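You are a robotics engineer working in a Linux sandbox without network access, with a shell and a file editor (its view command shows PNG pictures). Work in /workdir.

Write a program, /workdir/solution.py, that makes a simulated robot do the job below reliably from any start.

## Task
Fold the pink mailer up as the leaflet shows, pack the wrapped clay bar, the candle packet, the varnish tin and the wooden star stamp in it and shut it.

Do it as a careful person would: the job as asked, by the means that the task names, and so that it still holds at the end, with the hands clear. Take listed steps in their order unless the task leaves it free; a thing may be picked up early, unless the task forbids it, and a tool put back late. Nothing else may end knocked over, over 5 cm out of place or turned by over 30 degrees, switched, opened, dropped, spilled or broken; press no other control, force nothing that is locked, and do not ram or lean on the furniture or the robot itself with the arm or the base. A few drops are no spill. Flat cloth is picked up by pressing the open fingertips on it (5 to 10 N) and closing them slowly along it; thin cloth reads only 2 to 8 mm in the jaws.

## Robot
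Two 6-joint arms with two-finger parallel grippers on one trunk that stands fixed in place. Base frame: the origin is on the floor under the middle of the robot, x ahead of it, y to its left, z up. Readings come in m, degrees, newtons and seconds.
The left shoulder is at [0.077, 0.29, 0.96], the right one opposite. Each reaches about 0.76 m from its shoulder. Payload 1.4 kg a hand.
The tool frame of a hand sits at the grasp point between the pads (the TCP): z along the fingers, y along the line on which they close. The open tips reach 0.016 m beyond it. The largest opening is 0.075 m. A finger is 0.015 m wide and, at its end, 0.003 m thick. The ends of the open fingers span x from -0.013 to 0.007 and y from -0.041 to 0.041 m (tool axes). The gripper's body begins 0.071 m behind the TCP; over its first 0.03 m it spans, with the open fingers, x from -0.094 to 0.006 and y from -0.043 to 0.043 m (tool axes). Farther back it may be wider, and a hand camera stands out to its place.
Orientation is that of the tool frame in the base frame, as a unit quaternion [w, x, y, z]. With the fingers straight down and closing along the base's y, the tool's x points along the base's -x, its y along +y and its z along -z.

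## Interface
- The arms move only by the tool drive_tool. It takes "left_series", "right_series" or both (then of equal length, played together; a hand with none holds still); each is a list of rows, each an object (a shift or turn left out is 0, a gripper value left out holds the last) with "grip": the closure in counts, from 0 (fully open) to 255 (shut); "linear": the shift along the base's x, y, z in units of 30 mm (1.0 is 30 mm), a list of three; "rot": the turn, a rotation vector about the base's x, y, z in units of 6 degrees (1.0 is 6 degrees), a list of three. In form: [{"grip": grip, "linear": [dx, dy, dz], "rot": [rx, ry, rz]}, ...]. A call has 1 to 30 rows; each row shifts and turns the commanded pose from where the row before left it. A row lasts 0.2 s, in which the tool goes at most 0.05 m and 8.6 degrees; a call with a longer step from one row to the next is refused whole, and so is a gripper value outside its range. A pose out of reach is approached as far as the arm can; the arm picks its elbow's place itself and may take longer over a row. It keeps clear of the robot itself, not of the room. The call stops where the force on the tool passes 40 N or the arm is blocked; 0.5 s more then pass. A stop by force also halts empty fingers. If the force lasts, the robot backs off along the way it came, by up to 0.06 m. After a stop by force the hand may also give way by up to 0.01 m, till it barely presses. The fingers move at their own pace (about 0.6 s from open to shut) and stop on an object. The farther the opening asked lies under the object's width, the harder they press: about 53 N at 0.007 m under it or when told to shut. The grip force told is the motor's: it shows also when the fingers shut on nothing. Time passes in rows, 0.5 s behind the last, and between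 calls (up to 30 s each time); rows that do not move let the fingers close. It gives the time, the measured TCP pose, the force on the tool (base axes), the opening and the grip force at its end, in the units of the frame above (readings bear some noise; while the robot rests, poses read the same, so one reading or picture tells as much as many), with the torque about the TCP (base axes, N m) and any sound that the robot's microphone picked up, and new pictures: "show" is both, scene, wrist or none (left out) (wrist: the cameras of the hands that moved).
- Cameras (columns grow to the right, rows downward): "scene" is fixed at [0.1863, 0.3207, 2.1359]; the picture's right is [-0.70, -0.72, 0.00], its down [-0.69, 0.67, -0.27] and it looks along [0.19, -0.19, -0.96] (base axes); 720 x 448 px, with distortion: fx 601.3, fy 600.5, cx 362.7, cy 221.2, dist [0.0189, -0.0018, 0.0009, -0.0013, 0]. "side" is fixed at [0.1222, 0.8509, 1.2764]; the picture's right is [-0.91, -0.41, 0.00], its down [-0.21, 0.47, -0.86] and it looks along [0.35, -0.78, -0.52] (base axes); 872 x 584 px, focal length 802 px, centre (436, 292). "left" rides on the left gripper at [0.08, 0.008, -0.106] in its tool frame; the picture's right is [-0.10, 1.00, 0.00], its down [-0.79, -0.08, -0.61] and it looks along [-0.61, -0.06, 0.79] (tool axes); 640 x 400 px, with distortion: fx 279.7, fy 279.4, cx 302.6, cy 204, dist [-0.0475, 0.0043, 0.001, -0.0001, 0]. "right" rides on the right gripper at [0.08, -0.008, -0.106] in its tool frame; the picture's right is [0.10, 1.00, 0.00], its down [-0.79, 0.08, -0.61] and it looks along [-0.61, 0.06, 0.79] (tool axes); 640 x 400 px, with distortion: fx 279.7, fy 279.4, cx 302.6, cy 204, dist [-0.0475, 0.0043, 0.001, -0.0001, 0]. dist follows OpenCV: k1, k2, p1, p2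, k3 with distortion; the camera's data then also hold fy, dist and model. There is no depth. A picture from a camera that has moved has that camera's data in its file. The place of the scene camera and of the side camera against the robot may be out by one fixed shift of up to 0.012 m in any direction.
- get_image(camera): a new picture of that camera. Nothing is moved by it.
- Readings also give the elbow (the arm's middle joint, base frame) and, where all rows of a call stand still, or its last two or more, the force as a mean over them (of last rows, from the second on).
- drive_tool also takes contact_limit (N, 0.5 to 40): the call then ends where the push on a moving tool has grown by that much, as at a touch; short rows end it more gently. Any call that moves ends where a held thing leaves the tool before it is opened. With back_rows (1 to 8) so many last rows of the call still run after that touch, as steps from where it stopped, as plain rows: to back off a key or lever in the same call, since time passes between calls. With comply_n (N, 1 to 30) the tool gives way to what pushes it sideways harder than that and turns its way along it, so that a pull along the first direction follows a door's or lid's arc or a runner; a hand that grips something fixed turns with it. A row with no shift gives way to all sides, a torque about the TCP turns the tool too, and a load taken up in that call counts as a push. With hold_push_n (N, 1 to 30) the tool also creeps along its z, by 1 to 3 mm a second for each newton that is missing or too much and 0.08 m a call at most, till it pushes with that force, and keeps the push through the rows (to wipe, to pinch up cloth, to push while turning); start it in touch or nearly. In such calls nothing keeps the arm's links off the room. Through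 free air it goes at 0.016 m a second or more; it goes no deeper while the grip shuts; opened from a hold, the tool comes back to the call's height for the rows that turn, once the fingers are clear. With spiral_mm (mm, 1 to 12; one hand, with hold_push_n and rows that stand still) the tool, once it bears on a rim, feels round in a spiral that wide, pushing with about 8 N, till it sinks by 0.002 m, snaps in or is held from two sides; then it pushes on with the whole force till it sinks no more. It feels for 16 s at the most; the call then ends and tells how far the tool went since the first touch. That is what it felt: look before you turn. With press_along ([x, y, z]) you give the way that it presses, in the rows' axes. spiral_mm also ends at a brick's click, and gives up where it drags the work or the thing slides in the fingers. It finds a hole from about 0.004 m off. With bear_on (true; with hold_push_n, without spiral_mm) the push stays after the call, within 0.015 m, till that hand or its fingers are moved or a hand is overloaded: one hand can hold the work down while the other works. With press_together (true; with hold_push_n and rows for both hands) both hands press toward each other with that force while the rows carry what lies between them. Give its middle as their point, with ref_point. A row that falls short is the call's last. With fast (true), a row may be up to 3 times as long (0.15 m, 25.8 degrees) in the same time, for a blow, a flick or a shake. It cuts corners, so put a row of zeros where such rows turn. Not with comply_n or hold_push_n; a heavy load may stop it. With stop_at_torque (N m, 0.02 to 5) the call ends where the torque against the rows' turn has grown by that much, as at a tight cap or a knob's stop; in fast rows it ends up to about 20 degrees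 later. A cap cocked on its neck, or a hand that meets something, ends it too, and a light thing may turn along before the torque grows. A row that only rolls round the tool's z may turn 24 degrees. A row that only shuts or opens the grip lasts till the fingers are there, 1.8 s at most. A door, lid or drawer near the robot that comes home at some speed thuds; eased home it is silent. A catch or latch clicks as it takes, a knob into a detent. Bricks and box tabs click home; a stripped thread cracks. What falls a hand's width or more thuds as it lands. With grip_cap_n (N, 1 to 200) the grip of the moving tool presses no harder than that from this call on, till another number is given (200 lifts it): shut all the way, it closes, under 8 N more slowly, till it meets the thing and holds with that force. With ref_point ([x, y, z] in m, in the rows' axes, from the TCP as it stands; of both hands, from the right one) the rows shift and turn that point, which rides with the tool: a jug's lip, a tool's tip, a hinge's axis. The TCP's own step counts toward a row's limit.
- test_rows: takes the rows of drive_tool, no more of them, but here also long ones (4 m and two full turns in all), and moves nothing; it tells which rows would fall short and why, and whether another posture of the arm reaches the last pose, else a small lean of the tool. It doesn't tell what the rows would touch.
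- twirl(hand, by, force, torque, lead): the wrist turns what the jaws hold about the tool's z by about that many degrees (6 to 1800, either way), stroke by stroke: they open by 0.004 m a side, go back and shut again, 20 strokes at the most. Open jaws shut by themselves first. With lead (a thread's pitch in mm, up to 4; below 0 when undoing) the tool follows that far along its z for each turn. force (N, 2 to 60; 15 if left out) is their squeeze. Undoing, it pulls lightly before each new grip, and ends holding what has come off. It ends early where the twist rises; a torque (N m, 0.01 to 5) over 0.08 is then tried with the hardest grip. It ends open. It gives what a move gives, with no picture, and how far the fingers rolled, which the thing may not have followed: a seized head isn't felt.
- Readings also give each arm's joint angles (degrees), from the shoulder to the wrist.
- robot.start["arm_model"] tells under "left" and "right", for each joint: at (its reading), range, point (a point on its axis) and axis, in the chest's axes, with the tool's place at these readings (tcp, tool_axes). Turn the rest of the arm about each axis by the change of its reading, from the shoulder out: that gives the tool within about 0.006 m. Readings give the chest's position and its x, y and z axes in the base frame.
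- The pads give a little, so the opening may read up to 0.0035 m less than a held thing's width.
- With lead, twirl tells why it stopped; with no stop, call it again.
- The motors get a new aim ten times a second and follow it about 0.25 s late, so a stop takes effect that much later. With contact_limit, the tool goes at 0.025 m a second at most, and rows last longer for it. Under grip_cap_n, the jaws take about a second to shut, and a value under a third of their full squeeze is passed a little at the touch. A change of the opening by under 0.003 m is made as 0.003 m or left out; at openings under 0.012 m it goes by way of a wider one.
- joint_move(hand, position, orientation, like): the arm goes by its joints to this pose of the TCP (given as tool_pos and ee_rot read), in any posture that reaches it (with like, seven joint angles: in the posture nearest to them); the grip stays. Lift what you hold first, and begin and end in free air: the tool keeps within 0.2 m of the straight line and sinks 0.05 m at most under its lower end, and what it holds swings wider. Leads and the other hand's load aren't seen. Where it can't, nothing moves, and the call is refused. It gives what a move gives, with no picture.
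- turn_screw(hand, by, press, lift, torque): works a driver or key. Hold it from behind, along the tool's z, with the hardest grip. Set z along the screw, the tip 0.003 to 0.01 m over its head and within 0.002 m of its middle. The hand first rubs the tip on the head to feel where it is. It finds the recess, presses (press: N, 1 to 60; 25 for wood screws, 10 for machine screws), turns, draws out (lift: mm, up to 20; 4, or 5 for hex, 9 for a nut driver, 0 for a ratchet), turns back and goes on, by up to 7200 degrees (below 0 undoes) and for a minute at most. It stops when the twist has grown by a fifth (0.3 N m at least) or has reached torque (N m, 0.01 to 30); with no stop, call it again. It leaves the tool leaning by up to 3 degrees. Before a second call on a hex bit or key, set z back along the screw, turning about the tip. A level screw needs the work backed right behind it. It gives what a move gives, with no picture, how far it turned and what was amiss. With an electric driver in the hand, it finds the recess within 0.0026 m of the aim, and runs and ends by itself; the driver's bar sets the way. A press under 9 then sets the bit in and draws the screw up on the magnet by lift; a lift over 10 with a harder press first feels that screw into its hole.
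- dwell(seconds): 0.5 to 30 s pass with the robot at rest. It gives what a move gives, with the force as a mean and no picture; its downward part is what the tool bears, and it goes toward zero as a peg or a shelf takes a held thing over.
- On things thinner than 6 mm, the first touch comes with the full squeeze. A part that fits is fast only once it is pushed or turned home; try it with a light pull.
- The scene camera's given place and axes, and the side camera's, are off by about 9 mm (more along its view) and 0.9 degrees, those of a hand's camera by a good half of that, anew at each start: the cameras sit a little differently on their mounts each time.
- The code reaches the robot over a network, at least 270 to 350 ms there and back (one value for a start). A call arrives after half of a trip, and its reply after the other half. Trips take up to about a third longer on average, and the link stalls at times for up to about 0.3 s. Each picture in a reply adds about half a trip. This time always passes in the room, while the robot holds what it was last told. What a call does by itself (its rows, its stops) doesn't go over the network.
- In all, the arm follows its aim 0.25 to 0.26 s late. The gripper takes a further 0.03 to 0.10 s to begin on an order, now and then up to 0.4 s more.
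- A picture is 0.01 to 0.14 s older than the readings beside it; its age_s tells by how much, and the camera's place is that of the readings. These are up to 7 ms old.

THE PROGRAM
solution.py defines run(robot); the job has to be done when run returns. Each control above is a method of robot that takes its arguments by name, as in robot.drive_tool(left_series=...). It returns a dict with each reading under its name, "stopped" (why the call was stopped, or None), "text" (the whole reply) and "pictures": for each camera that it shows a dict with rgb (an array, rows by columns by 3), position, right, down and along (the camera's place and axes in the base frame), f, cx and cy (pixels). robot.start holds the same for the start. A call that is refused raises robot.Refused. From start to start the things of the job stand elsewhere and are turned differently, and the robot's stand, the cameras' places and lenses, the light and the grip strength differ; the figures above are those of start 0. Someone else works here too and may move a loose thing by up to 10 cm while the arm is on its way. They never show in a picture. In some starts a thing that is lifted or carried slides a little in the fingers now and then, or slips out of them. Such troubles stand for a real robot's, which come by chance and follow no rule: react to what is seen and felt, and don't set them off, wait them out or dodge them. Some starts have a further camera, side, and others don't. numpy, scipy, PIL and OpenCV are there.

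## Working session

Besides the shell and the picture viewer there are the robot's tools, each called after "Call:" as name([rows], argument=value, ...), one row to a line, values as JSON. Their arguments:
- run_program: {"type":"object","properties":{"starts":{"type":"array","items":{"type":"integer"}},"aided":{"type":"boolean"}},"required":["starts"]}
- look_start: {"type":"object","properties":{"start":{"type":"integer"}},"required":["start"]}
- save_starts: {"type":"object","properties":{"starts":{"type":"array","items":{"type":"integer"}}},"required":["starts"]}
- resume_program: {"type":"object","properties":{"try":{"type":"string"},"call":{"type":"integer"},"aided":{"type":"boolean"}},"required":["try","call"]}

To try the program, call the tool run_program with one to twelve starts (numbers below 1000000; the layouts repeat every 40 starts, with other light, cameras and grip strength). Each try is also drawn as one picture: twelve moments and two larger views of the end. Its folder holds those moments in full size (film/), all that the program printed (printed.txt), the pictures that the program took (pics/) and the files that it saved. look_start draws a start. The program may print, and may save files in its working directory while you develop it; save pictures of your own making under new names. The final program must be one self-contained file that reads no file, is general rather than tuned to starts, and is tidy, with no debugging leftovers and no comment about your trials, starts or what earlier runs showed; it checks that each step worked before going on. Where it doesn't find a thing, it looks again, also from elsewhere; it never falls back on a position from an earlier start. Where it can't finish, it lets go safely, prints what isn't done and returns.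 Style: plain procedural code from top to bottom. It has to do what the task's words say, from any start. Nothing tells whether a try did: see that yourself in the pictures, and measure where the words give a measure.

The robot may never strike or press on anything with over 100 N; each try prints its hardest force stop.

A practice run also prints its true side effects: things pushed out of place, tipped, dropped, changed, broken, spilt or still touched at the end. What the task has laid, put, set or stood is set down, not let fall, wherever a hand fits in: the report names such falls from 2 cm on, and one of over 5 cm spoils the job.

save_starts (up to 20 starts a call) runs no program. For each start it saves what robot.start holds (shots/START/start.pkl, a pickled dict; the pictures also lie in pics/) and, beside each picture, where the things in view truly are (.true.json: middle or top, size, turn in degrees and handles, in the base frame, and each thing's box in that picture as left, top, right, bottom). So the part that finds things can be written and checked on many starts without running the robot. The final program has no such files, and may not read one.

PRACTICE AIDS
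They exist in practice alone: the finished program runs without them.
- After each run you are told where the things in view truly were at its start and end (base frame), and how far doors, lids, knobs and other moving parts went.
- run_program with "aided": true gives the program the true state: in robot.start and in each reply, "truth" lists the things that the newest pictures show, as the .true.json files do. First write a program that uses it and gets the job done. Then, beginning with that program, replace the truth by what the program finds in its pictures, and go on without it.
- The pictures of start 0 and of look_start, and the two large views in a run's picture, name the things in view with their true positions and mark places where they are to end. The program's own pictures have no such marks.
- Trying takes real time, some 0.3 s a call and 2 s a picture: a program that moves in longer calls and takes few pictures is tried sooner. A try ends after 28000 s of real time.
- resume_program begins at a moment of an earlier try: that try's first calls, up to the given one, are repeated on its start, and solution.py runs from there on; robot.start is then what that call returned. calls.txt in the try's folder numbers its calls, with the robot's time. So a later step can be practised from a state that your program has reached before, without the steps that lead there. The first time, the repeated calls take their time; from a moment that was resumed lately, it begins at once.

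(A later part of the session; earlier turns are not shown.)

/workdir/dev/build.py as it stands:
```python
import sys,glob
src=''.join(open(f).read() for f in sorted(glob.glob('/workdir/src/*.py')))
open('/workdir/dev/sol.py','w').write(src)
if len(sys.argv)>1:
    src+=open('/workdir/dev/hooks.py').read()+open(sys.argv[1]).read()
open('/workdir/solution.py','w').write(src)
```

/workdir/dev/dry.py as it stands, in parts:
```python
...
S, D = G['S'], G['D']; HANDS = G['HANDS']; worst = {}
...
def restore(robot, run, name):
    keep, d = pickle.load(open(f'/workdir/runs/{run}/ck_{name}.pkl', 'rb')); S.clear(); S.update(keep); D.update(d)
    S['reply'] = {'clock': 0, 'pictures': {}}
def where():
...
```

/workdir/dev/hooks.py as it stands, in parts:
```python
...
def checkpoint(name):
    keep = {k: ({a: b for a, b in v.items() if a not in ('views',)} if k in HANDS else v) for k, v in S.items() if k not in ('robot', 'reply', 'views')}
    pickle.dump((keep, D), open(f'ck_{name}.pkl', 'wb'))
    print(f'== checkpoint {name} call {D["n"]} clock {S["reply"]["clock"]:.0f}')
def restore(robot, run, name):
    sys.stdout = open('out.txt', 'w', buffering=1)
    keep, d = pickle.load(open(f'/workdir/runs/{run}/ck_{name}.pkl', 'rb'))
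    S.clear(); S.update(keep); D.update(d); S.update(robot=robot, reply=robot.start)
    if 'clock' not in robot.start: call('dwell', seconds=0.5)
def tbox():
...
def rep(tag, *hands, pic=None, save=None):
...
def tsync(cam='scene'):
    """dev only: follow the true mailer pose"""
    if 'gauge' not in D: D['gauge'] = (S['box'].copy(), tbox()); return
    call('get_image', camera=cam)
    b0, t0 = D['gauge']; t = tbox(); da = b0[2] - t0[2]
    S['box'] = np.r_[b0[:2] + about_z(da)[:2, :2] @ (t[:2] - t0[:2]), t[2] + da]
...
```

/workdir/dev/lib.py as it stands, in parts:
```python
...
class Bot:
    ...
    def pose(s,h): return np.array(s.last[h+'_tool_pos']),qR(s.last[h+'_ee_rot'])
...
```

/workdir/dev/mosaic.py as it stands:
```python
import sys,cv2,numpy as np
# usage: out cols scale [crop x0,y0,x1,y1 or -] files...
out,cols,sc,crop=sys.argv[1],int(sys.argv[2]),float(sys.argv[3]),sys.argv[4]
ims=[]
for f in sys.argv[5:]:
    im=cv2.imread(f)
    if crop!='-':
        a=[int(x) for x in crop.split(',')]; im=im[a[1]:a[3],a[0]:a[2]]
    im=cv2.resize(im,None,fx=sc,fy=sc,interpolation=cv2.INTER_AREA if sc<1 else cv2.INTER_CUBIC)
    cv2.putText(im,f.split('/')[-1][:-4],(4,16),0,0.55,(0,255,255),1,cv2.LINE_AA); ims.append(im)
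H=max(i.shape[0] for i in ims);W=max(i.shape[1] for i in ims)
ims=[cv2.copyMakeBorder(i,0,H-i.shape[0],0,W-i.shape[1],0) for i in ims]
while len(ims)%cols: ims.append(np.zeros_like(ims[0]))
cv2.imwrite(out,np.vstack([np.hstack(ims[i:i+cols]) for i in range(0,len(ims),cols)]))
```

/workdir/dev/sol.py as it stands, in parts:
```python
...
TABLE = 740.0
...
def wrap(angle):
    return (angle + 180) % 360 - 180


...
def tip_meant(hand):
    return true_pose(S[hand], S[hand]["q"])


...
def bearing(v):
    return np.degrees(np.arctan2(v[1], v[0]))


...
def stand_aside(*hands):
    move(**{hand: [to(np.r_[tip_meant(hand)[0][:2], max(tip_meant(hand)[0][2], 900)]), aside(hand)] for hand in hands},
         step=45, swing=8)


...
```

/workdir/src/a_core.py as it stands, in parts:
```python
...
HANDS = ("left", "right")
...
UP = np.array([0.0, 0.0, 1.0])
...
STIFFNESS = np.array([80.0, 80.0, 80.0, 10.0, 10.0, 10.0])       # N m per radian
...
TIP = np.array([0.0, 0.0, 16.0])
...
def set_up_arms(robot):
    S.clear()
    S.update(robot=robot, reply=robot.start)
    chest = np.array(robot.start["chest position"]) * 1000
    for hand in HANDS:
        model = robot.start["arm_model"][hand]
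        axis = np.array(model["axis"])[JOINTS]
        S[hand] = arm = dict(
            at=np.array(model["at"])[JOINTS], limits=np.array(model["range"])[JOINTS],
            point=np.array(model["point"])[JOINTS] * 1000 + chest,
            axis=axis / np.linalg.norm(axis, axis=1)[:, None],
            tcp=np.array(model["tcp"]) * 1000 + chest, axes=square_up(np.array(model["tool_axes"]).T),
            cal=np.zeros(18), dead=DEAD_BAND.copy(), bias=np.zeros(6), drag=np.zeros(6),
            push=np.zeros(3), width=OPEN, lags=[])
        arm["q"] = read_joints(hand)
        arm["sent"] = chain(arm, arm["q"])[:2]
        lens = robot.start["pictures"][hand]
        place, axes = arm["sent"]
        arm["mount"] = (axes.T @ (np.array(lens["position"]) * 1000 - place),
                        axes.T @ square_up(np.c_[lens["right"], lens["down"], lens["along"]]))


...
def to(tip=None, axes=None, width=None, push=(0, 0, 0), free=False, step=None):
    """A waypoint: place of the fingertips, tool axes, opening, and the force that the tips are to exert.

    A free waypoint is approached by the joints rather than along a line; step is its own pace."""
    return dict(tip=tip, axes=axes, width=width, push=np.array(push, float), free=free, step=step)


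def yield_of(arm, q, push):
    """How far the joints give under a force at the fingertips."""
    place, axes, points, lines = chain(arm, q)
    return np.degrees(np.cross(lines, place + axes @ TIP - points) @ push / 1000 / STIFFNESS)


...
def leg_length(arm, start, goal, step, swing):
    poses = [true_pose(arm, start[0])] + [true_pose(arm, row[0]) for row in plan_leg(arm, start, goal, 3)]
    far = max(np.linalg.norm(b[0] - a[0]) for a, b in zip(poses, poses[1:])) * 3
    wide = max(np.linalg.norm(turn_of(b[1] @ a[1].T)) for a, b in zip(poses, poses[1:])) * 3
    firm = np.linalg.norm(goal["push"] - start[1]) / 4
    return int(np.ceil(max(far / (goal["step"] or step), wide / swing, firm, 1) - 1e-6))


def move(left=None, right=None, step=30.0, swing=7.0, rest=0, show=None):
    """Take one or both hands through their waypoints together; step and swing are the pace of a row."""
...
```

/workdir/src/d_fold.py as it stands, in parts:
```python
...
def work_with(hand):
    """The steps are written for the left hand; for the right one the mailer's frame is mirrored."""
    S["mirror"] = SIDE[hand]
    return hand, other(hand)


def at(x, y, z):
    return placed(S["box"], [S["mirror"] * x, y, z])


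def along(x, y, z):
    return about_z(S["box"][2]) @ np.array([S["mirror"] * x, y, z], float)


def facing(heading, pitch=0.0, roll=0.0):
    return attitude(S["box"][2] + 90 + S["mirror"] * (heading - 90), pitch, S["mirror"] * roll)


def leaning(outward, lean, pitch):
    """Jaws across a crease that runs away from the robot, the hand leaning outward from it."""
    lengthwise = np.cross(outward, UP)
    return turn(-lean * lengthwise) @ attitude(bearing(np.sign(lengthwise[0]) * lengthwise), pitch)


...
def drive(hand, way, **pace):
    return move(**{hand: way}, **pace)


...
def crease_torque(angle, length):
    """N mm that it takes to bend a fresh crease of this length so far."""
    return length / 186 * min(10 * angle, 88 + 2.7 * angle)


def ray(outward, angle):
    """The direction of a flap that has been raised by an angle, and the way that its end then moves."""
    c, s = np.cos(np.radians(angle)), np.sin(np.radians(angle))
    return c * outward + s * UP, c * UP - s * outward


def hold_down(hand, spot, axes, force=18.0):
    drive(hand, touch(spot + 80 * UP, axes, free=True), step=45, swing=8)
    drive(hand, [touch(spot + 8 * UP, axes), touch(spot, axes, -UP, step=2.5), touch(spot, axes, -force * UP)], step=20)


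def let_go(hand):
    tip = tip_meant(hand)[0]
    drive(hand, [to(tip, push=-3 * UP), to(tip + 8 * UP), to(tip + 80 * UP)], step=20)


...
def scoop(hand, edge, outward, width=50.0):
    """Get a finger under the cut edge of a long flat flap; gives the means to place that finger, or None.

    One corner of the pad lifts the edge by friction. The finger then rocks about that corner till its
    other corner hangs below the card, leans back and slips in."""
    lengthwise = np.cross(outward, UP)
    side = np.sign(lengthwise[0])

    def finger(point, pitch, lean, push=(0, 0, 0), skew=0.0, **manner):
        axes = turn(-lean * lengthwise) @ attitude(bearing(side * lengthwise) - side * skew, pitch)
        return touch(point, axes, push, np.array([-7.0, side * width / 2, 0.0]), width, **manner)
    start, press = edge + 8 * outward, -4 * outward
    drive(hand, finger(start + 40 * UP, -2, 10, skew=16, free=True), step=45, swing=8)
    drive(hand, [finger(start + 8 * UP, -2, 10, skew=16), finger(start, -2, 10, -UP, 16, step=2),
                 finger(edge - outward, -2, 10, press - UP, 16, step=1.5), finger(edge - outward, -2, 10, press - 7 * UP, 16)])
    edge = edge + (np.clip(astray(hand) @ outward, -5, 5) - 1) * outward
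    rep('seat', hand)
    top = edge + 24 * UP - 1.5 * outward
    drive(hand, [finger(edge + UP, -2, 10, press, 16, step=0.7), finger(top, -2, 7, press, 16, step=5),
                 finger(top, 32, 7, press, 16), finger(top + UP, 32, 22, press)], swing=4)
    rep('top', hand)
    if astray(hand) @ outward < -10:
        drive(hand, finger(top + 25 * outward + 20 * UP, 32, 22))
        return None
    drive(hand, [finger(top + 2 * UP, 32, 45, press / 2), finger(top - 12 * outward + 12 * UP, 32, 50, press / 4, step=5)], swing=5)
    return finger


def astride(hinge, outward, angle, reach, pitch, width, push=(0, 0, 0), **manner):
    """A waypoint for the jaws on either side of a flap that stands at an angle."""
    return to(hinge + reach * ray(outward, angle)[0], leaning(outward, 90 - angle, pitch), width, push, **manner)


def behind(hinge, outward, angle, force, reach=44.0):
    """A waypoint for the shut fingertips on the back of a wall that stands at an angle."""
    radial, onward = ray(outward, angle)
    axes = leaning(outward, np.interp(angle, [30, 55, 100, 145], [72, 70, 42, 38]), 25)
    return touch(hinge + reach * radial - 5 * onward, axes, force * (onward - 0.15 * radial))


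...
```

```bash
cd /workdir; export OMP_NUM_THREADS=1 OPENBLAS_NUM_THREADS=1
cp src/d_fold.py tmp/d_fold_fingertip.py
python3 - <<'E'
s=open('src/a_core.py').read()
s=s.replace('''the force that the tips are to exert.

''','''the force that the tips are to exert
    (with the torque about them, where there are six numbers).

''')
s=s.replace("push=np.array(push, float), free=free","push=np.r_[push, np.zeros(6 - len(push))], free=free")
s=s.replace("np.degrees(np.cross(lines, place + axes @ TIP - points) @ push / 1000 / STIFFNESS)","np.degrees((np.cross(lines, place + axes @ TIP - points) @ push[:3] + lines @ push[3:]) / 1000 / STIFFNESS)")
s=s.replace('np.linalg.norm(goal["push"] - start[1]) / 4','np.linalg.norm((goal["push"] - start[1])[:3]) / 4')
s=s.replace("push=np.zeros(3)","push=np.zeros(6)")
open('src/a_core.py','w').write(s)
s=open('dev/hooks.py').read()
s=s.replace("S.update(robot=robot, reply=robot.start)","S.update(robot=robot, reply=robot.start)\n    for h in HANDS: S[h]['push'] = np.r_[S[h]['push'], np.zeros(6)][:6]")
open('dev/hooks.py','w').write(s)
s=open('dev/dry.py').read()
s=s.replace("    S['reply'] = {'clock'","    for h in HANDS: S[h]['push'] = np.r_[S[h]['push'], np.zeros(6)][:6]\n    S['reply'] = {'clock'")
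open('dev/dry.py','w').write(s)
s=open('src/d_fold.py').read()
s=s[:s.index('def behind')]
s+='''def by_lid(wall, lid, torque=0.0, press=0.0, width=0.0, depth=66.0, **manner):
    """A waypoint for the jaws on tuck and lid, which then bend the back wall like a rod.

    wall and lid are their angles to the table, torque is what the wall's crease takes."""
    out = along(0, 1, 0)
    (radial, onward), rod = ray(out, wall), (162 - depth) * ray(out, lid)[0]
    own = np.sign(lid - wall) * crease_torque(abs(lid - wall), 164)
    force = (torque - own) / 59 * onward - press * radial
    return to(at(0, 56.5, 1.5) + 59 * radial + rod, leaning(out, 90 - lid, 28), width,
              np.r_[force, np.cross(force, rod) + own * np.cross(out, UP)], **manner)


def by_front(angle, torque=0.0, press=0.0, width=0.0, lift=0.0, **manner):
    """A waypoint for the jaws on the front wall."""
    out = along(0, -1, 0)
    return astride(at(0, -56.5, 1.5 + lift), out, angle, 14, 36, width, np.r_[-press * UP, torque * np.cross(out, UP)], **manner)


def raise_long_walls(hand, helper):
    back, out = at(0, 56.5, 1.5), along(0, 1, 0)
    finger = scoop(hand, at(-30, 277.4, -0.5), out)
    drive(hand, [finger(at(-30, 56.5, 1.5) + 200 * ray(out, a)[0], 32, 52, 0.7 * ray(out, a)[1]) for a in (15, 25)]
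          + [by_lid(28, 42, 60, width=50, depth=30), by_lid(28, 42, 60, width=50)], step=15)
    rep('deep', hand, pic='side', save='a0')
    drive(hand, by_lid(30, 42, 120), rest=3)
    rep('pinch', hand, pic='side')
    for a in (50, 75, 100):
        drive(hand, by_lid(a, a - 5, crease_torque(a, 186), 3), swing=5, rest=1)
        rep(f'{a}', hand, helper, pic='side', save=f'a{a}')
    drive(hand, [by_lid(75, 75, 150, 3), by_lid(55, 55, 0, 1)], swing=5)
    let_go(helper)
    checkpoint('lid')
    front_wall(hand, helper)


def front_wall(hand, helper):
    back, out = at(0, 56.5, 1.5), along(0, 1, 0)
    drive(helper, astride(back, -out, 24, 215, 36, 60, free=True), step=45)
    drive(hand, by_lid(22, 22, -30, 1), swing=5, rest=1)
    rep('tilt', hand, pic='side', save='b0')
    drive(helper, astride(back, -out, 24, 127, 36, 60), step=20)
    drive(helper, to(width=0), rest=3)
    rep('pinch2', helper, pic='side', save='b1')
    move(**{hand: [by_lid(30, 25), by_lid(38, 28, 0, 1), by_lid(40, 28, 0, 1)],
            helper: [by_front(45, 150, lift=28), by_front(60, 230, lift=5), by_front(70, 270, 4, step=3)]}, step=15)
    rep('down', hand, helper, pic='side')
    for a in (110, 135, 146):
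        drive(helper, by_front(a, crease_torque(a, 186) + 25 * max(0, a - 132), 7), swing=5, rest=1)
        rep(f'{a}', hand, helper, pic='side', save=f'b{a}')
    drive(helper, [by_front(110, 180, 5), by_front(78, 0, 4)], swing=5)
    for b, lid, torque, press in ((65, 55, 150, 3), (90, 68, 310, 6), (112, 76, 390, 8), (130, 80, 440, 9), (138, 80, 650, 10), (144, 80, 850, 11)):
        drive(hand, by_lid(b, lid, torque, press), step=10, swing=5, rest=1)
        rep(f'{b}', hand, helper, pic='side', save=f'c{b}')
    drive(hand, [by_lid(125, 82, 330, 6), by_lid(105, 82, 190, 4), by_lid(84, 78, 0, 1)], step=10, swing=5)
    rep('up', hand, helper, pic='side')
    move(**{hand: to(width=40), helper: to(width=40)}, rest=2)
    move(**{hand: by_lid(84, 70, width=40, depth=-25), helper: by_front(78, width=40, lift=80)})
'''
open('src/d_fold.py','w').write(s)
E
cat > dev/e3.py <<'E'
def run(robot):
    restore(robot,'026_start13','B'); D['tolerant']=True
    hand, holder = work_with('left'); tsync()
    hold_down(holder, at(20,-25,3), facing(0,15,25))
    raise_long_walls(hand, holder)
    rep('',pic='side scene',save='E'); checkpoint('front')
E
python3 dev/build.py dev/e3.py; python3 dev/dry.py
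```

```text
rows 232
  table right (7.8, 'run:927>raise_long_walls:820>front_wall:835')
```

Call:
resume_program(try="026_start13", call=55, aided=true)

```text
start 13: the program ran to its end; ended at 206 s after 52 calls; force stops 0; side effects: none; picture: runs/044_start13/film.png
truly, at the start (base frame, m): pink mailer middle [0.466, -0.103, 0.741], turned -84.0 degrees; wrapped clay bar middle [0.591, 0.197, 0.749], turned 14.0 degrees; pink mailer inside top [0.47, -0.103, 0.743], turned -84.0 degrees; candle packet middle [0.428, 0.214, 0.749], turned 76.0 degrees; varnish tin middle [0.506, -0.365, 0.749], turned 58.0 degrees; wooden star stamp middle [0.551, -0.446, 0.749], turned -12.0 degrees; pink mailer right front ear middle [0.393, -0.226, 0.741], turned to -0.0 degrees (shut 90.0, open 0.0); pink mailer front wall middle [0.381, -0.112, 0.741], turned to 0.0 degrees (shut 90.0, open 0.0); pink mailer right outer wall middle [0.478, -0.225, 0.741], turned to -0.0 degrees (shut 90.0, open 0.0); pink mailer right wall top middle [0.482, -0.258, 0.741], turned to 0.0 degrees (shut 90.0, open 0.0); pink mailer right inner wall middle [0.485, -0.29, 0.741], turned to 0.0 degrees (shut 90.0, open 0.0); pink mailer left front ear middle [0.37, 0.003, 0.741], turned to -0.0 degrees (shut 90.0, open 0.0); pink mailer right back ear middle [0.562, -0.209, 0.741], turned to 0.0 degrees (shut 90.0, open 0.0); pink mailer left wall top middle [0.45, 0.052, 0.741], turned to 0.0 degrees (shut 90.0, open 0.0); pink mailer left outer wall middle [0.454, 0.019, 0.741], turned to -0.0 degrees (shut 90.0, open 0.0); pink mailer left inner wall middle [0.447, 0.084, 0.741], turned to 0.0 degrees (shut 90.0, open 0.0)
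truly, at the end (base frame, m): pink mailer middle [0.482, -0.076, 0.742], turned -2.0 degrees; wrapped clay bar middle [0.586, 0.223, 0.749], turned -13.0 degrees; pink mailer inside top [0.482, -0.072, 0.743], turned -2.0 degrees; candle packet middle [0.407, 0.221, 0.749], turned 54.0 degrees; varnish tin middle [0.506, -0.365, 0.749], turned 58.0 degrees; wooden star stamp middle [0.551, -0.446, 0.749], turned -12.0 degrees; pink mailer front wall middle [0.479, -0.138, 0.77], turned to 79.2 degrees (shut 90.0, open 0.0); pink mailer tuck flap middle [0.489, 0.085, 0.898], turned to 0.9 degrees (shut 90.0, open 0.0); pink mailer left front ear middle [0.364, -0.133, 0.769], turned to -1.3 degrees (shut 90.0, open 0.0); pink mailer back wall middle [0.485, -0.014, 0.771], turned to 78.1 degrees (shut 90.0, open 0.0); pink mailer right front ear middle [0.594, -0.143, 0.769], turned to -1.3 degrees (shut 90.0, open 0.0); pink mailer lid middle [0.487, 0.03, 0.839], turned to -31.5 degrees (shut 90.0, open 0.0); pink mailer left outer wall middle [0.359, -0.071, 0.742], turned to -0.3 degrees (shut 90.0, open 0.0); pink mailer right outer wall middle [0.605, -0.081, 0.742], turned to 0.2 degrees (shut 90.0, open 0.0); pink mailer left back ear middle [0.37, -0.005, 0.768], turned to -10.2 degrees (shut 90.0, open 0.0); pink mailer left lid wing middle [0.383, 0.035, 0.84], turned to 0.0 degrees (shut 90.0, open 0.0)
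truly, parts that move: pink mailer right front ear turns from 90 (shut) to 0 (open) degrees: -0 at the start, -11.7 to 0.5 on the way, -1.3 at the end; pink mailer front wall turns from 90 (shut) to 0 (open) degrees: 0 at the start, 0 to 140.5 on the way, 79.2 at the end; pink mailer right outer wall turns from 90 (shut) to 0 (open) degrees: -0 at the start, -0 to 1.5 on the way, 0.2 at the end; pink mailer right wall top turns from 90 (shut) to 0 (open) degrees: 0 at the start, -0.1 to 0 on the way, -0.1 at the end; pink mailer right inner wall turns from 90 (shut) to 0 (open) degrees: 0 at the start, 0 to 0.1 on the way, 0.1 at the end; pink mailer left front ear turns from 90 (shut) to 0 (open) degrees: -0 at the start, -11.7 to 0.2 on the way, -1.3 at the end; pink mailer right back ear turns from 90 (shut) to 0 (open) degrees: 0 at the start, -10.2 to 0.2 on the way, -10.2 at the end; pink mailer left wall top turns from 90 (shut) to 0 (open) degrees: 0 at the start, 0 to 0 on the way, 0 at the end
```

```bash
cd /workdir; cat runs/044*/out.txt | sed -E 's/ R\[[^]]*\]//g' | cut -c1-230
```

```text
[60] seat |l [-43.3 254.9   3.2] e[ 0.4  0.2 -0.4] F[ -1  -6 -11] w50 | 
[61] top |l [-37.8 251.8  28.1] e[-1.8  1.2 -2.3] F[-2 -3  7] w50 | 
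[64] deep |l [ -2.8 193.8  79.9] e[ -2.7  13.8 -13.4] F[ 3 -4 -3] w50 | M[482. -66.  -3.] z1 t0 TK=4 LID=13 RO=1 B=18
[66] pinch |l [ -2.2 186.3  87.2] e[-2.1  7.4 -8. ] F[ 0 -2 -1] w2 | M[482. -66.  -3.] z1 t0 TK=1 LID=20 RO=1 B=21
[68] 50 |l [ -2.5 164.7 115.7] e[-2.4  2.4  1.2] F[ 0 -7  2] w2 |r [ 19.  -29.2  -1.9] e[-6.7 -3.5 -6.3] F[  1   2 -20] w0 | M[483. -66.  -3.] z1 t0 TK=-4 LID=5 RO=1 B=43
[70] 75 |l [ -4.   94.1 154.9] e[ -3.9 -10.6   6.3] F[ 0 -6 -1] w2 |r [ 18.9 -29.8  -2.2] e[-6.7 -4.1 -6.6] F[  0   2 -20] w0 | M[483. -67.  -3.] z1 t0 TK=-5 LID=-9 B=81 RO=1
[72] 100 |l [ -7.5  18.7 151.7] e[ -7.5 -19.2  -3.5] F[ 2 -5 -6] w3 |r [ 19.1 -30.   -2.1] e[-6.5 -4.3 -6.4] F[  0   2 -20] w0 | M[483. -67.  -3.] z1 t0 TK=-7 LID=-14 B=112 RO=1
== checkpoint lid call 74 clock 159
[77] tilt |l [  1.6 199.3  56.7] e[ 1.7 -0.9 -2.8] F[0 0 2] w2 | M[484. -69.  -3.] z27 t26 TK=1 B=47
[80] pinch2 |r [  2.5 -60.5  52.1] e[ 2.6 -1.  -1. ] F[2 2 0] w2 | M[483. -69.  -3.] z25 t24 TK=1 B=45 RO=1
[82] down |l [ -2.8 184.5  85.2] e[-2.7 -1.9  0.8] F[ 0 -2  1] w2 |r [ -4.2 -65.3  11.7] e[-4.1 -3.9 -2.8] F[  6   4 -14] w2 | M[478. -73.  -3.] z2 t0 F=70 TK=-2 LID=-9 LO=1 B=38 RO=1
[84] 110 |l [ -3.1 183.1  85.2] e[-3.  -3.4  0.8] F[-1 -1  2] w2 |r [ -5.6 -60.3   8.7] e[-5.5 -8.5 -5.9] F[-4  0  3] w2 | M[478. -74.  -4.] z1 t0 F=111 TK=-2 LID=-9 LO=1 B=38 RO=1
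[86] 135 |l [ -3.  183.   85.2] e[-2.9 -3.5  0.7] F[-1 -1  2] w2 |r [ -3.1 -55.6   7.8] e[-3.  -9.  -3.6] F[-3  2  0] w2 | M[478. -74.  -3.] z2 t0 F=136 TK=-2 LID=-9 LFE=-3 B=38 RFE=-3
[88] 146 |l [ -2.  184.3  84.3] e[-2.  -2.2 -0.1] F[-1 -1  2] w2 |r [  0.7 -52.6  16.6] e[ 0.8 -7.7  7.3] F[-3  2  0] w2 | M[482. -73.  -3.] z7 t6 F=140 TK=-2 LID=-5 LFE=-12 B=40 RFE=-12 RO=1
[91] 65 |l [ -4.4 124.8 138.4] e[ -4.3 -11.8   4.8] F[ 0 -4 -2] w2 |r [ -3.3 -73.   12.4] e[ -3.2 -13.5  -2.8] F[-1  2 -2] w2 | M[479. -82.  -3.] z4 t1 F=80 TK=-3 LID=-8 LFE=-1 RFE=-1 B=63 LO=1 RO=1
[93] 90 |l [ -4.5  75.8 153.9] e[ -4.4 -16.7   4.4] F[ 0 -6 -5] w2 |r [ -1.5 -80.1  11.7] e[ -1.4 -20.7  -3.4] F[-1  3 -3] w2 | M[481. -91.  -3.] z3 t1 F=82 TK=-4 LID=-16 LFE=-1 B=84 RFE=-1 LO=1 RO=1
[95] 112 |l [ -5.7  31.1 147.8] e[ -5.6 -26.5  -1.5] F[-1 -2 -8] w2 |r [ -1.9 -80.3  11.4] e[ -1.8 -20.9  -3.8] F[-1  3 -2] w2 | M[481. -91.  -3.] z3 t1 F=82 TK=-2 LID=-50 B=122 LFE=-1 RFE=-1 LO=1 RO=1
[97] 130 |l [ -4.9  16.2 137.9] e[ -4.8 -19.1  -3.3] F[  0   0 -13] w2 |r [ -1.9 -79.9  11.4] e[ -1.8 -20.5  -3.7] F[-1  3 -2] w2 | M[481. -90.  -4.] z3 t1 F=81 LID=-63 B=139 LFE=-1 RFE=-1 LO=-1 LBE=-4
[99] 138 |l [ -6.1  13.2 134. ] e[ -6.1 -16.2  -1.5] F[  2  -2 -18] w2 |r [ -2.  -79.9  11.3] e[ -1.8 -20.4  -3.8] F[-1  3 -2] w2 | M[481. -90.  -4.] z3 t1 F=81 LID=-67 B=143 LFE=-1 RFE=-1 LO=-1 LBE=-12
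[101] 144 |l [ -6.7  13.1 129.1] e[ -6.6 -12.4  -1.5] F[  1  -1 -22] w2 |r [ -1.8 -79.8  11.1] e[ -1.6 -20.3  -4. ] F[-1  3 -2] w2 | M[481. -90.  -4.] z3 t1 F=81 TK=1 LID=-71 B=147 LFE=-1 RFE=-1 LO=-1 LBE=-23
[103] up |l [ -4.2  65.5 158.3] e[ -4.1 -17.2   4.3] F[ 1  1 -1] w2 |r [ -3.3 -72.5  11.8] e[ -3.1 -13.   -3.4] F[-1  2 -1] w2 | M[479. -82.  -3.] z3 t1 F=80 TK=1 LID=-24 LFE=-1 B=98 RFE=-1 LO=-1 RO=1
[107]  | M[482. -76.  -2.] z2 t0 F=79 TK=1 LFE=-1 B=78 RFE=-1 LID=-32 LBE=-10
== checkpoint front call 107 clock 205
```

```bash
cd /workdir; R=runs/044_start13; python3 dev/mosaic.py tmp/m.png 3 0.7 150,60,750,520 $R/a100_side.png $R/c144_side.png $R/E_side.png
```

```text
(no output)
```

View /workdir/tmp/m.png

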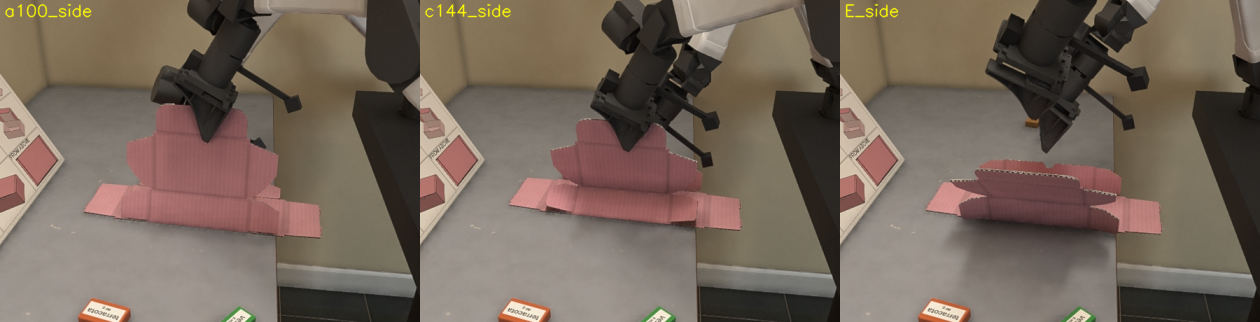

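```bash
cd /workdir; export OMP_NUM_THREADS=1 OPENBLAS_NUM_THREADS=1
cat >> src/d_fold.py <<'E'


def turn_box(hand, goal):
    """Take the box by its front wall and slide it to a pose."""
    start = S["box"]
    drive(hand, [to(np.r_[tip_meant(hand)[0][:2], TABLE + 215]), by_front(82, width=50, lift=110, free=True), by_front(82, width=50, lift=8)])
    drive(hand, to(width=0), rest=3)
    way = []
    for k in np.linspace(0, 1, 7)[1:]:
        S["box"] = start + k * np.r_[goal[:2] - start[:2], wrap(goal[2] - start[2])]
        way.append(by_front(84, lift=9))
    drive(hand, way, step=15, swing=5, rest=2)
    rep('turned', hand, pic='side')
    drive(hand, to(width=40), rest=2)
    drive(hand, by_front(84, width=40, lift=90))


def fold_ear(hand, end):
    """Push the left ear of the front (-1) or back (1) wall round, till it springs back to square."""
    out = along(-1, 0, 0)
    upward, inward = ray(along(0, end, 0), 80)
    hinge = at(-90, 56.5 * end, 1.5) + 25 * upward

    def tip(angle, force=0.0, off=6.0, reach=38.0):
        c, s = np.cos(np.radians(angle)), np.sin(np.radians(angle))
        radial, onward = c * out + s * inward, c * inward - s * out
        axes = leaning(out, np.interp(angle, [0, 150], [38, 28]), np.interp(angle, [0, 150], [20, 18 + 18 * end]))
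        return to(hinge + reach * radial - off * onward, axes, 0, force * onward)
    start = tip(0, off=20, reach=42)
    drive(hand, to(start["tip"] + 50 * out + 90 * UP, start["axes"], 0, free=True), step=45)
    drive(hand, [to(start["tip"] + 30 * out + 15 * UP), start])
    for angles in ((0, 20, 40), (60, 80), (100, 120), (140, 160)):
        drive(hand, [tip(a, 0.8 * crease_torque(a, 55) / 38) for a in angles], step=8, rest=1)
        rep(f'ear {angles[-1]}', hand, pic='side scene', save=f'e{end}_{angles[-1]}')
    drive(hand, [tip(140, 1.5), tip(115, 0.8), tip(90), tip(80, off=18)], step=12)
    drive(hand, to(tip_meant(hand)[0] + 90 * UP + 30 * out))
    rep('ear', pic='scene')
E
cat > dev/e3.py <<'E'
def run(robot):
    restore(robot,'044_start13','front'); D['tolerant']=True
    hand, holder = work_with('left'); tsync()
    stand_aside(holder)
    turn_box(hand, np.array([435.,0,-90])); o=S['box']; tsync(); print(o,S['box'])
    hold_down(holder, at(20,0,3), leaning(along(1,0,0),25,20))
    checkpoint('A')
    fold_ear(hand,-1); fold_ear(hand,1)
    rep('',pic='side scene',save='E'); checkpoint('ears')
E
python3 dev/build.py dev/e3.py; python3 dev/dry.py
```

```text
unreachable [  0.  -58.4 125.4] (array([ 51. ,  68.4,  26.5,  67.4, 121.2,  42.2]), -90.0) from [24.2 26.9 79.1 43.6 83.9 30.5]
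FAIL GiveUp('a pose that the job needs is out of reach') ['run:964', 'turn_box:850', 'drive:700', 'move:239', '<genexpr>:239', 'leg_length:225', 'plan_leg:33', 'plan_leg:220']
rows 13
```

```bash
cd /workdir; export OMP_NUM_THREADS=1 OPENBLAS_NUM_THREADS=1; python3 - <<'E'
s=open('dev/e3.py').read()
s=s.replace("    stand_aside(holder)\n","    stand_aside(hand); turn_box(holder, np.array([450.,0,-40])); stand_aside(holder)\n")
open('dev/e3.py','w').write(s)
s=open('src/d_fold.py').read()
s=s.replace("drive(hand, [to(np.r_[tip_meant(hand)[0][:2], TABLE + 215]), by_front(82, width=50, lift=110, free=True), by_front(82, width=50, lift=8)])","drive(hand, [by_front(82, width=50, lift=110, free=True), by_front(82, width=50, lift=8)])")
open('src/d_fold.py','w').write(s)
E
python3 dev/build.py dev/e3.py; python3 dev/dry.py
```

```text
rows 234
  arms run:965>hold_down:742 (-5.3, '(42, 33)[array([ -0., -30., 190.]), array([ 19., -27., 184.])]')
  arms run:965>hold_down:743 (1.7, '(41, 33)[array([ -6., -30., 171.]), array([ 19., -27., 166.])]')
```

```bash
cd /workdir; export OMP_NUM_THREADS=1 OPENBLAS_NUM_THREADS=1; sed -i "s/print(o,S\['box'\])/print(o,S['box']); stand_aside(hand)/" dev/e3.py; python3 dev/build.py dev/e3.py; python3 dev/dry.py
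```

```text
rows 244
```

Call:
resume_program(try="044_start13", call=107, aided=true)

```text
start 13: the program ran to its end; ended at 296 s after 55 calls; force stops 0; side effects: kit box is still touched; picture: runs/045_start13/film.png
truly, at the start (base frame, m): pink mailer middle [0.466, -0.103, 0.741], turned -84.0 degrees; wrapped clay bar middle [0.591, 0.197, 0.749], turned 14.0 degrees; pink mailer inside top [0.47, -0.103, 0.743], turned -84.0 degrees; candle packet middle [0.428, 0.214, 0.749], turned 76.0 degrees; varnish tin middle [0.506, -0.365, 0.749], turned 58.0 degrees; wooden star stamp middle [0.551, -0.446, 0.749], turned -12.0 degrees; pink mailer right front ear middle [0.393, -0.226, 0.741], turned to -0.0 degrees (shut 90.0, open 0.0); pink mailer front wall middle [0.381, -0.112, 0.741], turned to 0.0 degrees (shut 90.0, open 0.0); pink mailer right outer wall middle [0.478, -0.225, 0.741], turned to -0.0 degrees (shut 90.0, open 0.0); pink mailer right wall top middle [0.482, -0.258, 0.741], turned to 0.0 degrees (shut 90.0, open 0.0); pink mailer right inner wall middle [0.485, -0.29, 0.741], turned to 0.0 degrees (shut 90.0, open 0.0); pink mailer left front ear middle [0.37, 0.003, 0.741], turned to -0.0 degrees (shut 90.0, open 0.0); pink mailer right back ear middle [0.562, -0.209, 0.741], turned to 0.0 degrees (shut 90.0, open 0.0); pink mailer left wall top middle [0.45, 0.052, 0.741], turned to 0.0 degrees (shut 90.0, open 0.0); pink mailer left outer wall middle [0.454, 0.019, 0.741], turned to -0.0 degrees (shut 90.0, open 0.0); pink mailer left inner wall middle [0.447, 0.084, 0.741], turned to 0.0 degrees (shut 90.0, open 0.0)
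truly, at the end (base frame, m): pink mailer middle [0.436, 0.007, 0.741], turned -88.0 degrees; wrapped clay bar middle [0.586, 0.223, 0.749], turned -13.0 degrees; pink mailer inside top [0.44, 0.007, 0.743], turned -88.0 degrees; candle packet middle [0.483, 0.25, 0.749], turned 118.0 degrees; varnish tin middle [0.506, -0.365, 0.749], turned 58.0 degrees; wooden star stamp middle [0.551, -0.446, 0.749], turned -12.0 degrees; pink mailer front wall middle [0.367, 0.005, 0.768], turned to 64.4 degrees (shut 90.0, open 0.0); pink mailer back wall middle [0.501, 0.009, 0.77], turned to 73.3 degrees (shut 90.0, open 0.0); pink mailer right outer wall middle [0.44, -0.116, 0.742], turned to 0.1 degrees (shut 90.0, open 0.0); pink mailer right front ear middle [0.371, -0.11, 0.767], turned to -1.2 degrees (shut 90.0, open 0.0); pink mailer right back ear middle [0.509, -0.105, 0.767], turned to -10.1 degrees (shut 90.0, open 0.0); pink mailer left lid wing middle [0.549, 0.115, 0.834], turned to 0.0 degrees (shut 90.0, open 0.0); pink mailer left back ear middle [0.501, 0.124, 0.767], turned to -10.5 degrees (shut 90.0, open 0.0); pink mailer left front ear middle [0.387, 0.094, 0.778], turned to 94.2 degrees (shut 90.0, open 0.0); pink mailer right wall top middle [0.441, -0.149, 0.742], turned to -0.1 degrees (shut 90.0, open 0.0); pink mailer left wall top middle [0.431, 0.163, 0.742], turned to -0.1 degrees (shut 90.0, open 0.0)
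truly, parts that move: pink mailer right front ear turns from 90 (shut) to 0 (open) degrees: -0 at the start, -11.7 to 0.5 on the way, -1.2 at the end; pink mailer front wall turns from 90 (shut) to 0 (open) degrees: 0 at the start, 0 to 140.5 on the way, 64.4 at the end; pink mailer right outer wall turns from 90 (shut) to 0 (open) degrees: -0 at the start, -0 to 1.5 on the way, 0.1 at the end; pink mailer right wall top turns from 90 (shut) to 0 (open) degrees: 0 at the start, -0.1 to 0 on the way, -0.1 at the end; pink mailer right inner wall turns from 90 (shut) to 0 (open) degrees: 0 at the start, 0 to 0.1 on the way, 0 at the end; pink mailer left front ear turns from 90 (shut) to 0 (open) degrees: -0 at the start, -11.7 to 172 on the way, 94.2 at the end; pink mailer right back ear turns from 90 (shut) to 0 (open) degrees: 0 at the start, -10.2 to 0.2 on the way, -10.1 at the end; pink mailer left wall top turns from 90 (shut) to 0 (open) degrees: 0 at the start, -0.1 to 0 on the way, -0.1 at the end
```

```bash
cd /workdir; cat runs/045*/out.txt | sed -E 's/ R\[[^]]*\]//g' | cut -c1-230
```

```text
[113] turned |r [ -0.9 -56.5  24.7] e[-0.9  1.6  0.3] F[-1 -1  4] w2 | M[452.  11. -39.] z3 t1 F=82 LFE=-1 B=76 RFE=-1 LBE=-10 RBE=-10
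[120] turned |l [  0.6 -56.7  25.5] e[0.7 1.3 1.1] F[-2 -1  5] w2 | M[436.   7. -88.] z4 t3 F=81 LFE=-1 B=74 RFE=-1 LBE=-10 RBE=-10
[435.   0. -90.] [436.1  -3.9 -89.7]
== checkpoint A call 126 clock 253
[131] ear 40 |l [-125.5  -36.3   29.4] e[-2.5  5.1 -0.1] F[ 2  0 -3] w0 | M[436.   7. -88.] z1 t0 LFE=45 F=80 B=74 RFE=-1 LBE=-10 RBE=-10
[134] ear 80 |l [-99.7 -22.5  34.5] e[2.8 2.7 2.1] F[ 2  0 -3] w0 | M[436.   7. -88.] z1 t0 LFE=81 F=79 B=74 LBE=-10 RFE=-1 RBE=-10
[137] ear 120 |l [-71.4 -31.1  33.6] e[ 4.8 -5.5  1.3] F[ 2 -1 -2] w0 | M[436.   7. -88.] z1 t0 LFE=126 F=73 B=74 LBE=-10 RFE=-1 RBE=-10
[140] ear 160 |l [-56.3 -57.9  27.6] e[  0.1 -15.3  -1.7] F[ 1 -2 -3] w0 | M[436.   7. -88.] z1 t0 LFE=172 F=65 B=74 RFE=-1 RBE=-10 LBE=-10
[143] ear | M[436.   7. -88.] z1 t0 F=64 B=74 RFE=-1 RBE=-10 LFE=94 LID=-33
[148] ear 40 |l [-120.1   34.9   29.3] e[ 2.9 -6.3 -0.2] F[ 2  2 -3] w0 | M[436.   7. -88.] z1 t0 LBE=-10 F=64 B=73 LFE=94 RFE=-1
[151] ear 80 |l [-95.8  21.8  36.7] e[ 6.8 -3.1  4.3] F[ 2  2 -3] w0 | M[436.   7. -88.] z1 t0 LBE=-10 LFE=94 F=64 B=73 RFE=-1
[154] ear 120 |l [-68.1  32.   39.6] e[8.2 6.6 7.3] F[ 3  3 -5] w0 | M[436.   7. -88.] z1 t0 LBE=-10 F=64 LFE=94 B=73 RFE=-1 RBE=-10
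[157] ear 160 |l [-56.   59.3  41.7] e[ 0.4 16.9 12.4] F[ 4  4 -7] w0 | M[436.   7. -88.] z1 t0 LBE=-10 B=73 F=64 LID=-33 LFE=94 RFE=-1 RBE=-10
[160] ear | M[436.   7. -88.] z1 t0 F=64 B=73 RFE=-1 RBE=-10 LBE=-10 LFE=94
[162]  | M[436.   7. -88.] z1 t0 F=64 B=73 RFE=-1 RBE=-10 LBE=-10 LFE=94
== checkpoint ears call 162 clock 295
```

```bash
cd /workdir; export OMP_NUM_THREADS=1 OPENBLAS_NUM_THREADS=1
python3 - <<'E'
s=open('src/d_fold.py').read()
s=s.replace("start = tip(0, off=20, reach=42)","start = tip(0, off=36, reach=42)")
s=s.replace("for angles in ((0, 20, 40), (60, 80), (100, 120), (140, 160)):","for angles in ((0, 20, 40, 60, 80, 100, 120, 135, 148),):")
s=s.replace("drive(hand, [tip(140, 1.5), tip(115, 0.8)","drive(hand, [tip(130, 1.3), tip(112, 0.7)")
s=s.replace("    side = np.sign(lengthwise[0])\n","    side = np.sign(lengthwise[0])\n")
s+='''

def roll_side(hand):
    out = along(-1, 0, 0)
    hinge = at(-93.3, 0, 1.5)
    finger = scoop(hand, at(-217, 7, -0.5), out)
    rep('under', hand, pic='side', save='s0')
    drive(hand, [finger(hinge + 108 * ray(out, a)[0], 30, 52, 0.7 * ray(out, a)[1]) for a in (25, 35)]
          + [astride(hinge, out, 45, 75, 22, 50)], step=12)
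    drive(hand, to(width=0), rest=3)
    rep('pinch', hand, pic='side', save='s1')
    drive(hand, [astride(hinge, out, a, 75, 22, 0, 0.8 * crease_torque(a, 112) / 59 * ray(out, a)[1]) for a in (60, 75, 90)], swing=5, rest=1)
    rep('upright', hand, pic='side scene', save='s2')
    drive(hand, astride(hinge, out, 62, 75, 22, 0), swing=5)
    drive(hand, to(width=40), rest=2)
    drive(hand, astride(hinge, out, 55, 155, 22, 40))
    rep('set', hand, pic='side', save='s3')
    checkpoint('set')
    roll_over(hand)


def roll_over(hand):
    out = along(-1, 0, 0)
    hinge = at(-93.3, 0, 0)

    def jaws(outer, inner, push=(0, 0), **manner):
        """Both fingertips are given by their way inward from the wall's foot and their height."""
        span = np.subtract(inner, outer)
        middle = np.add(inner, outer) / 2
        return to(hinge - middle[0] * out + middle[1] * UP, leaning(out, bearing(span), 20), np.linalg.norm(span),
                  push[1] * UP - push[0] * out, **manner)
    drive(hand, [jaws((-150, 90), (-125, 145)), jaws((-125, 20), (-100, 75)), jaws((-90, 18), (-65, 73))])
    for way in ([jaws((-60, 20), (-32, 80), (1, 0.5)), jaws((-28, 28), (4, 94), (2, 0))],
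                [jaws((-12, 30), (26, 94), (3, -1)), jaws((-2, 32), (42, 87), (3, -2))],
                [jaws((-2, 40), (47, 76), (3, -3)), jaws((-2, 44), (47, 63), (2, -3))],
                [jaws((-2, 44), (45, 52), (2, -3)), jaws((-2, 41), (42, 41), (1, -3))],
                [jaws((-2, 32), (36, 32), (1, -3)), jaws((-2, 25), (28, 25), (0, -2))],
                [jaws((-2, 18), (20, 18), (0, -2))]):
        drive(hand, way, step=5, swing=4, rest=2)
        rep('roll', hand, pic='side scene', save=f'r{D["n"]}')
    drive(hand, jaws((3, 18), (3.01, 18), (0, -2)), rest=4)
    rep('shut', hand, pic='side scene', save=f'r{D["n"]}')
    drive(hand, jaws((-10, 18), (17, 18)), rest=2)
    drive(hand, jaws((-10, 120), (17, 120)))
'''
open('src/d_fold.py','w').write(s)
E
cat > dev/e3.py <<'E'
def run(robot):
    restore(robot,'045_start13','A'); D['tolerant']=True
    hand, holder = work_with('left')
    fold_ear(hand,-1); fold_ear(hand,1)
    checkpoint('ears')
    roll_side(hand)
    rep('',pic='side scene',save='E'); checkpoint('side')
E
python3 dev/build.py dev/e3.py; python3 dev/dry.py
```

```text
rows 252
```

Call:
resume_program(try="045_start13", call=126, aided=true)

```text
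start 13: the program ran to its end; ended at 346 s after 57 calls; force stops 0; side effects: kit box is still touched; picture: runs/046_start13/film.png
truly, at the start (base frame, m): pink mailer middle [0.466, -0.103, 0.741], turned -84.0 degrees; wrapped clay bar middle [0.591, 0.197, 0.749], turned 14.0 degrees; pink mailer inside top [0.47, -0.103, 0.743], turned -84.0 degrees; candle packet middle [0.428, 0.214, 0.749], turned 76.0 degrees; varnish tin middle [0.506, -0.365, 0.749], turned 58.0 degrees; wooden star stamp middle [0.551, -0.446, 0.749], turned -12.0 degrees; pink mailer right front ear middle [0.393, -0.226, 0.741], turned to -0.0 degrees (shut 90.0, open 0.0); pink mailer front wall middle [0.381, -0.112, 0.741], turned to 0.0 degrees (shut 90.0, open 0.0); pink mailer right outer wall middle [0.478, -0.225, 0.741], turned to -0.0 degrees (shut 90.0, open 0.0); pink mailer right wall top middle [0.482, -0.258, 0.741], turned to 0.0 degrees (shut 90.0, open 0.0); pink mailer right inner wall middle [0.485, -0.29, 0.741], turned to 0.0 degrees (shut 90.0, open 0.0); pink mailer left front ear middle [0.37, 0.003, 0.741], turned to -0.0 degrees (shut 90.0, open 0.0); pink mailer right back ear middle [0.562, -0.209, 0.741], turned to 0.0 degrees (shut 90.0, open 0.0); pink mailer left wall top middle [0.45, 0.052, 0.741], turned to 0.0 degrees (shut 90.0, open 0.0); pink mailer left outer wall middle [0.454, 0.019, 0.741], turned to -0.0 degrees (shut 90.0, open 0.0); pink mailer left inner wall middle [0.447, 0.084, 0.741], turned to 0.0 degrees (shut 90.0, open 0.0)
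truly, at the end (base frame, m): pink mailer middle [0.437, 0.007, 0.741], turned -88.0 degrees; wrapped clay bar middle [0.586, 0.223, 0.749], turned -13.0 degrees; pink mailer inside top [0.441, 0.007, 0.743], turned -88.0 degrees; candle packet middle [0.483, 0.25, 0.749], turned 118.0 degrees; varnish tin middle [0.506, -0.365, 0.749], turned 58.0 degrees; wooden star stamp middle [0.551, -0.446, 0.749], turned -12.0 degrees; pink mailer left inner wall middle [0.434, 0.105, 0.829], turned to 17.6 degrees (shut 90.0, open 0.0); pink mailer front wall middle [0.367, 0.005, 0.767], turned to 62.8 degrees (shut 90.0, open 0.0); pink mailer back wall middle [0.509, 0.009, 0.766], turned to 57.2 degrees (shut 90.0, open 0.0); pink mailer left wall top middle [0.434, 0.12, 0.8], turned to 32.5 degrees (shut 90.0, open 0.0); pink mailer right outer wall middle [0.44, -0.116, 0.742], turned to 0.2 degrees (shut 90.0, open 0.0); pink mailer left front ear middle [0.387, 0.094, 0.778], turned to 92.2 degrees (shut 90.0, open 0.0); pink mailer right front ear middle [0.37, -0.11, 0.766], turned to -1.1 degrees (shut 90.0, open 0.0); pink mailer left outer wall middle [0.434, 0.111, 0.769], turned to 69.4 degrees (shut 90.0, open 0.0); pink mailer left back ear middle [0.485, 0.097, 0.779], turned to 92.1 degrees (shut 90.0, open 0.0); pink mailer right back ear middle [0.514, -0.106, 0.764], turned to -6.7 degrees (shut 90.0, open 0.0)
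truly, parts that move: pink mailer right front ear turns from 90 (shut) to 0 (open) degrees: -0 at the start, -1.3 to -0 on the way, -1.1 at the end; pink mailer front wall turns from 90 (shut) to 0 (open) degrees: 0 at the start, 0 to 82.5 on the way, 62.8 at the end; pink mailer right outer wall turns from 90 (shut) to 0 (open) degrees: -0 at the start, -0 to 0.2 on the way, 0.2 at the end; pink mailer right wall top turns from 90 (shut) to 0 (open) degrees: 0 at the start, -0.1 to 0 on the way, -0.1 at the end; pink mailer right inner wall turns from 90 (shut) to 0 (open) degrees: 0 at the start, 0 to 0 on the way, 0 at the end; pink mailer left front ear turns from 90 (shut) to 0 (open) degrees: -0 at the start, -1.3 to 157.6 on the way, 92.2 at the end; pink mailer right back ear turns from 90 (shut) to 0 (open) degrees: 0 at the start, -10.2 to 0 on the way, -6.7 at the end; pink mailer left wall top turns from 90 (shut) to 0 (open) degrees: 0 at the start, -2.6 to 60 on the way, 32.5 at the end
```

```bash
cd /workdir; cat runs/046*/out.txt | sed -E 's/ R\[[^]]*\]//g; s/ (RFE|RBE)=-?[0-9]+//g' | cut -c1-230
```

```text
[131] ear 148 |l [-59.7 -49.1  30. ] e[  1.3 -13.   -0.4] F[ 2 -2 -3] w0 | M[436.   7. -88.] z1 t0 LFE=157 F=67 B=74 LBE=-10
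[134] ear | M[436.   7. -88.] z1 t0 F=67 B=74 LFE=86 LID=-33
[139] ear 148 |l [-58.2  49.2  41.4] e[ 2.8 13.3 11. ] F[ 5  6 -7] w0 | M[436.   7. -88.] z1 t0 LBE=147 F=67 B=61 LFE=86
[142] ear | M[436.   7. -88.] z1 t0 F=67 B=61 LBE=80 LFE=86
== checkpoint ears call 142 clock 282
[144] seat |l [-193.7   -6.5    2.8] e[ 0.6  0.2 -0.8] F[ 4  0 -9] w50 | 
[145] top |l [-188.1   -0.2   32.8] e[ 1.3 -1.1  2.4] F[ 2 -1  6] w50 | 
[147] under |l [-186.4   -2.5   45.1] e[-3.4 -3.5 -7.1] F[1 0 3] w50 | M[436.   7. -88.] z1 t0 LI=6 LT=7 F=67 B=61 LO=12 LFE=86 LBE=80
[150] pinch |l [-154.1    0.7   48.2] e[-7.8  0.9 -6.2] F[ 3  0 -1] w2 | M[436.   7. -88.] z1 t0 LI=4 LT=6 LO=37 F=67 B=61 LFE=86 LBE=80
[153] upright |l [-88.3  -0.3  78.7] e[ 5.1 -0.2  2.3] F[ 3 -1  2] w2 | M[437.   7. -88.] z1 t0 LI=-4 LT=-2 LO=95 LFE=102 F=67 LBE=100 B=61
[157] set |l [-184.3    7.4  131.4] e[-2.1  7.5  2.9] F[-1 -3  3] w40 | M[436.   7. -88.] z1 t0 F=67 B=61 LFE=86 LBE=80
== checkpoint set call 157 clock 312
[161] roll |l [-104.5   -2.9   62.7] e[ 0.8 -2.9  1.7] F[ 3  2 -1] w73 | M[436.   7. -88.] z1 t0 LT=5 LI=4 LO=92 LFE=94 LBE=93 F=67 B=61
[164] roll |l [-72.9  -1.5  60. ] e[ 0.4 -1.4  0.6] F[ 4  0 -5] w70 | M[436.   7. -88.] z1 t0 LT=24 LI=12 LO=103 LFE=131 LBE=123 F=65 B=61
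[167] roll |l [-63.6  -1.9  52.6] e[ 7.2 -1.7 -0.8] F[ 1  0 -7] w53 | M[436.   7. -88.] z1 t0 LT=60 LI=13 LO=106 LFE=136 LBE=131 F=62 B=59
[170] roll |l [-60.8  -1.7  55.6] e[12.5 -1.5 14.7] F[ 1  1 -9] w44 | M[436.   7. -88.] z1 t0 LT=50 LI=32 LO=108 LFE=140 LBE=135 F=61 B=61
[173] roll |l [-64.4  -0.3  54.5] e[16.  -0.2 29.5] F[  0   6 -21] w32 | M[437.   7. -88.] z1 t0 LT=47 LI=39 LO=109 LFE=145 LBE=142 F=60 B=61
[176] roll |l [-66.7   0.5  55.3] e[17.6  0.6 37.3] F[  0   7 -25] w25 | M[437.   7. -88.] z1 t0 LT=49 LI=37 LO=110 LFE=148 LBE=147 F=60 B=61
[179] shut |l [-66.9   5.5  56.7] e[23.5  5.6 38.8] F[ -1   5 -16] w0 | M[437.   7. -88.] z1 t0 LT=53 LI=18 LO=119 F=51 LFE=158 LBE=157 B=50
[183]  | M[437.   7. -88.] z1 t0 LI=18 F=63 B=57 LT=32 LFE=92 LO=69 LBE=92
== checkpoint side call 183 clock 344
```

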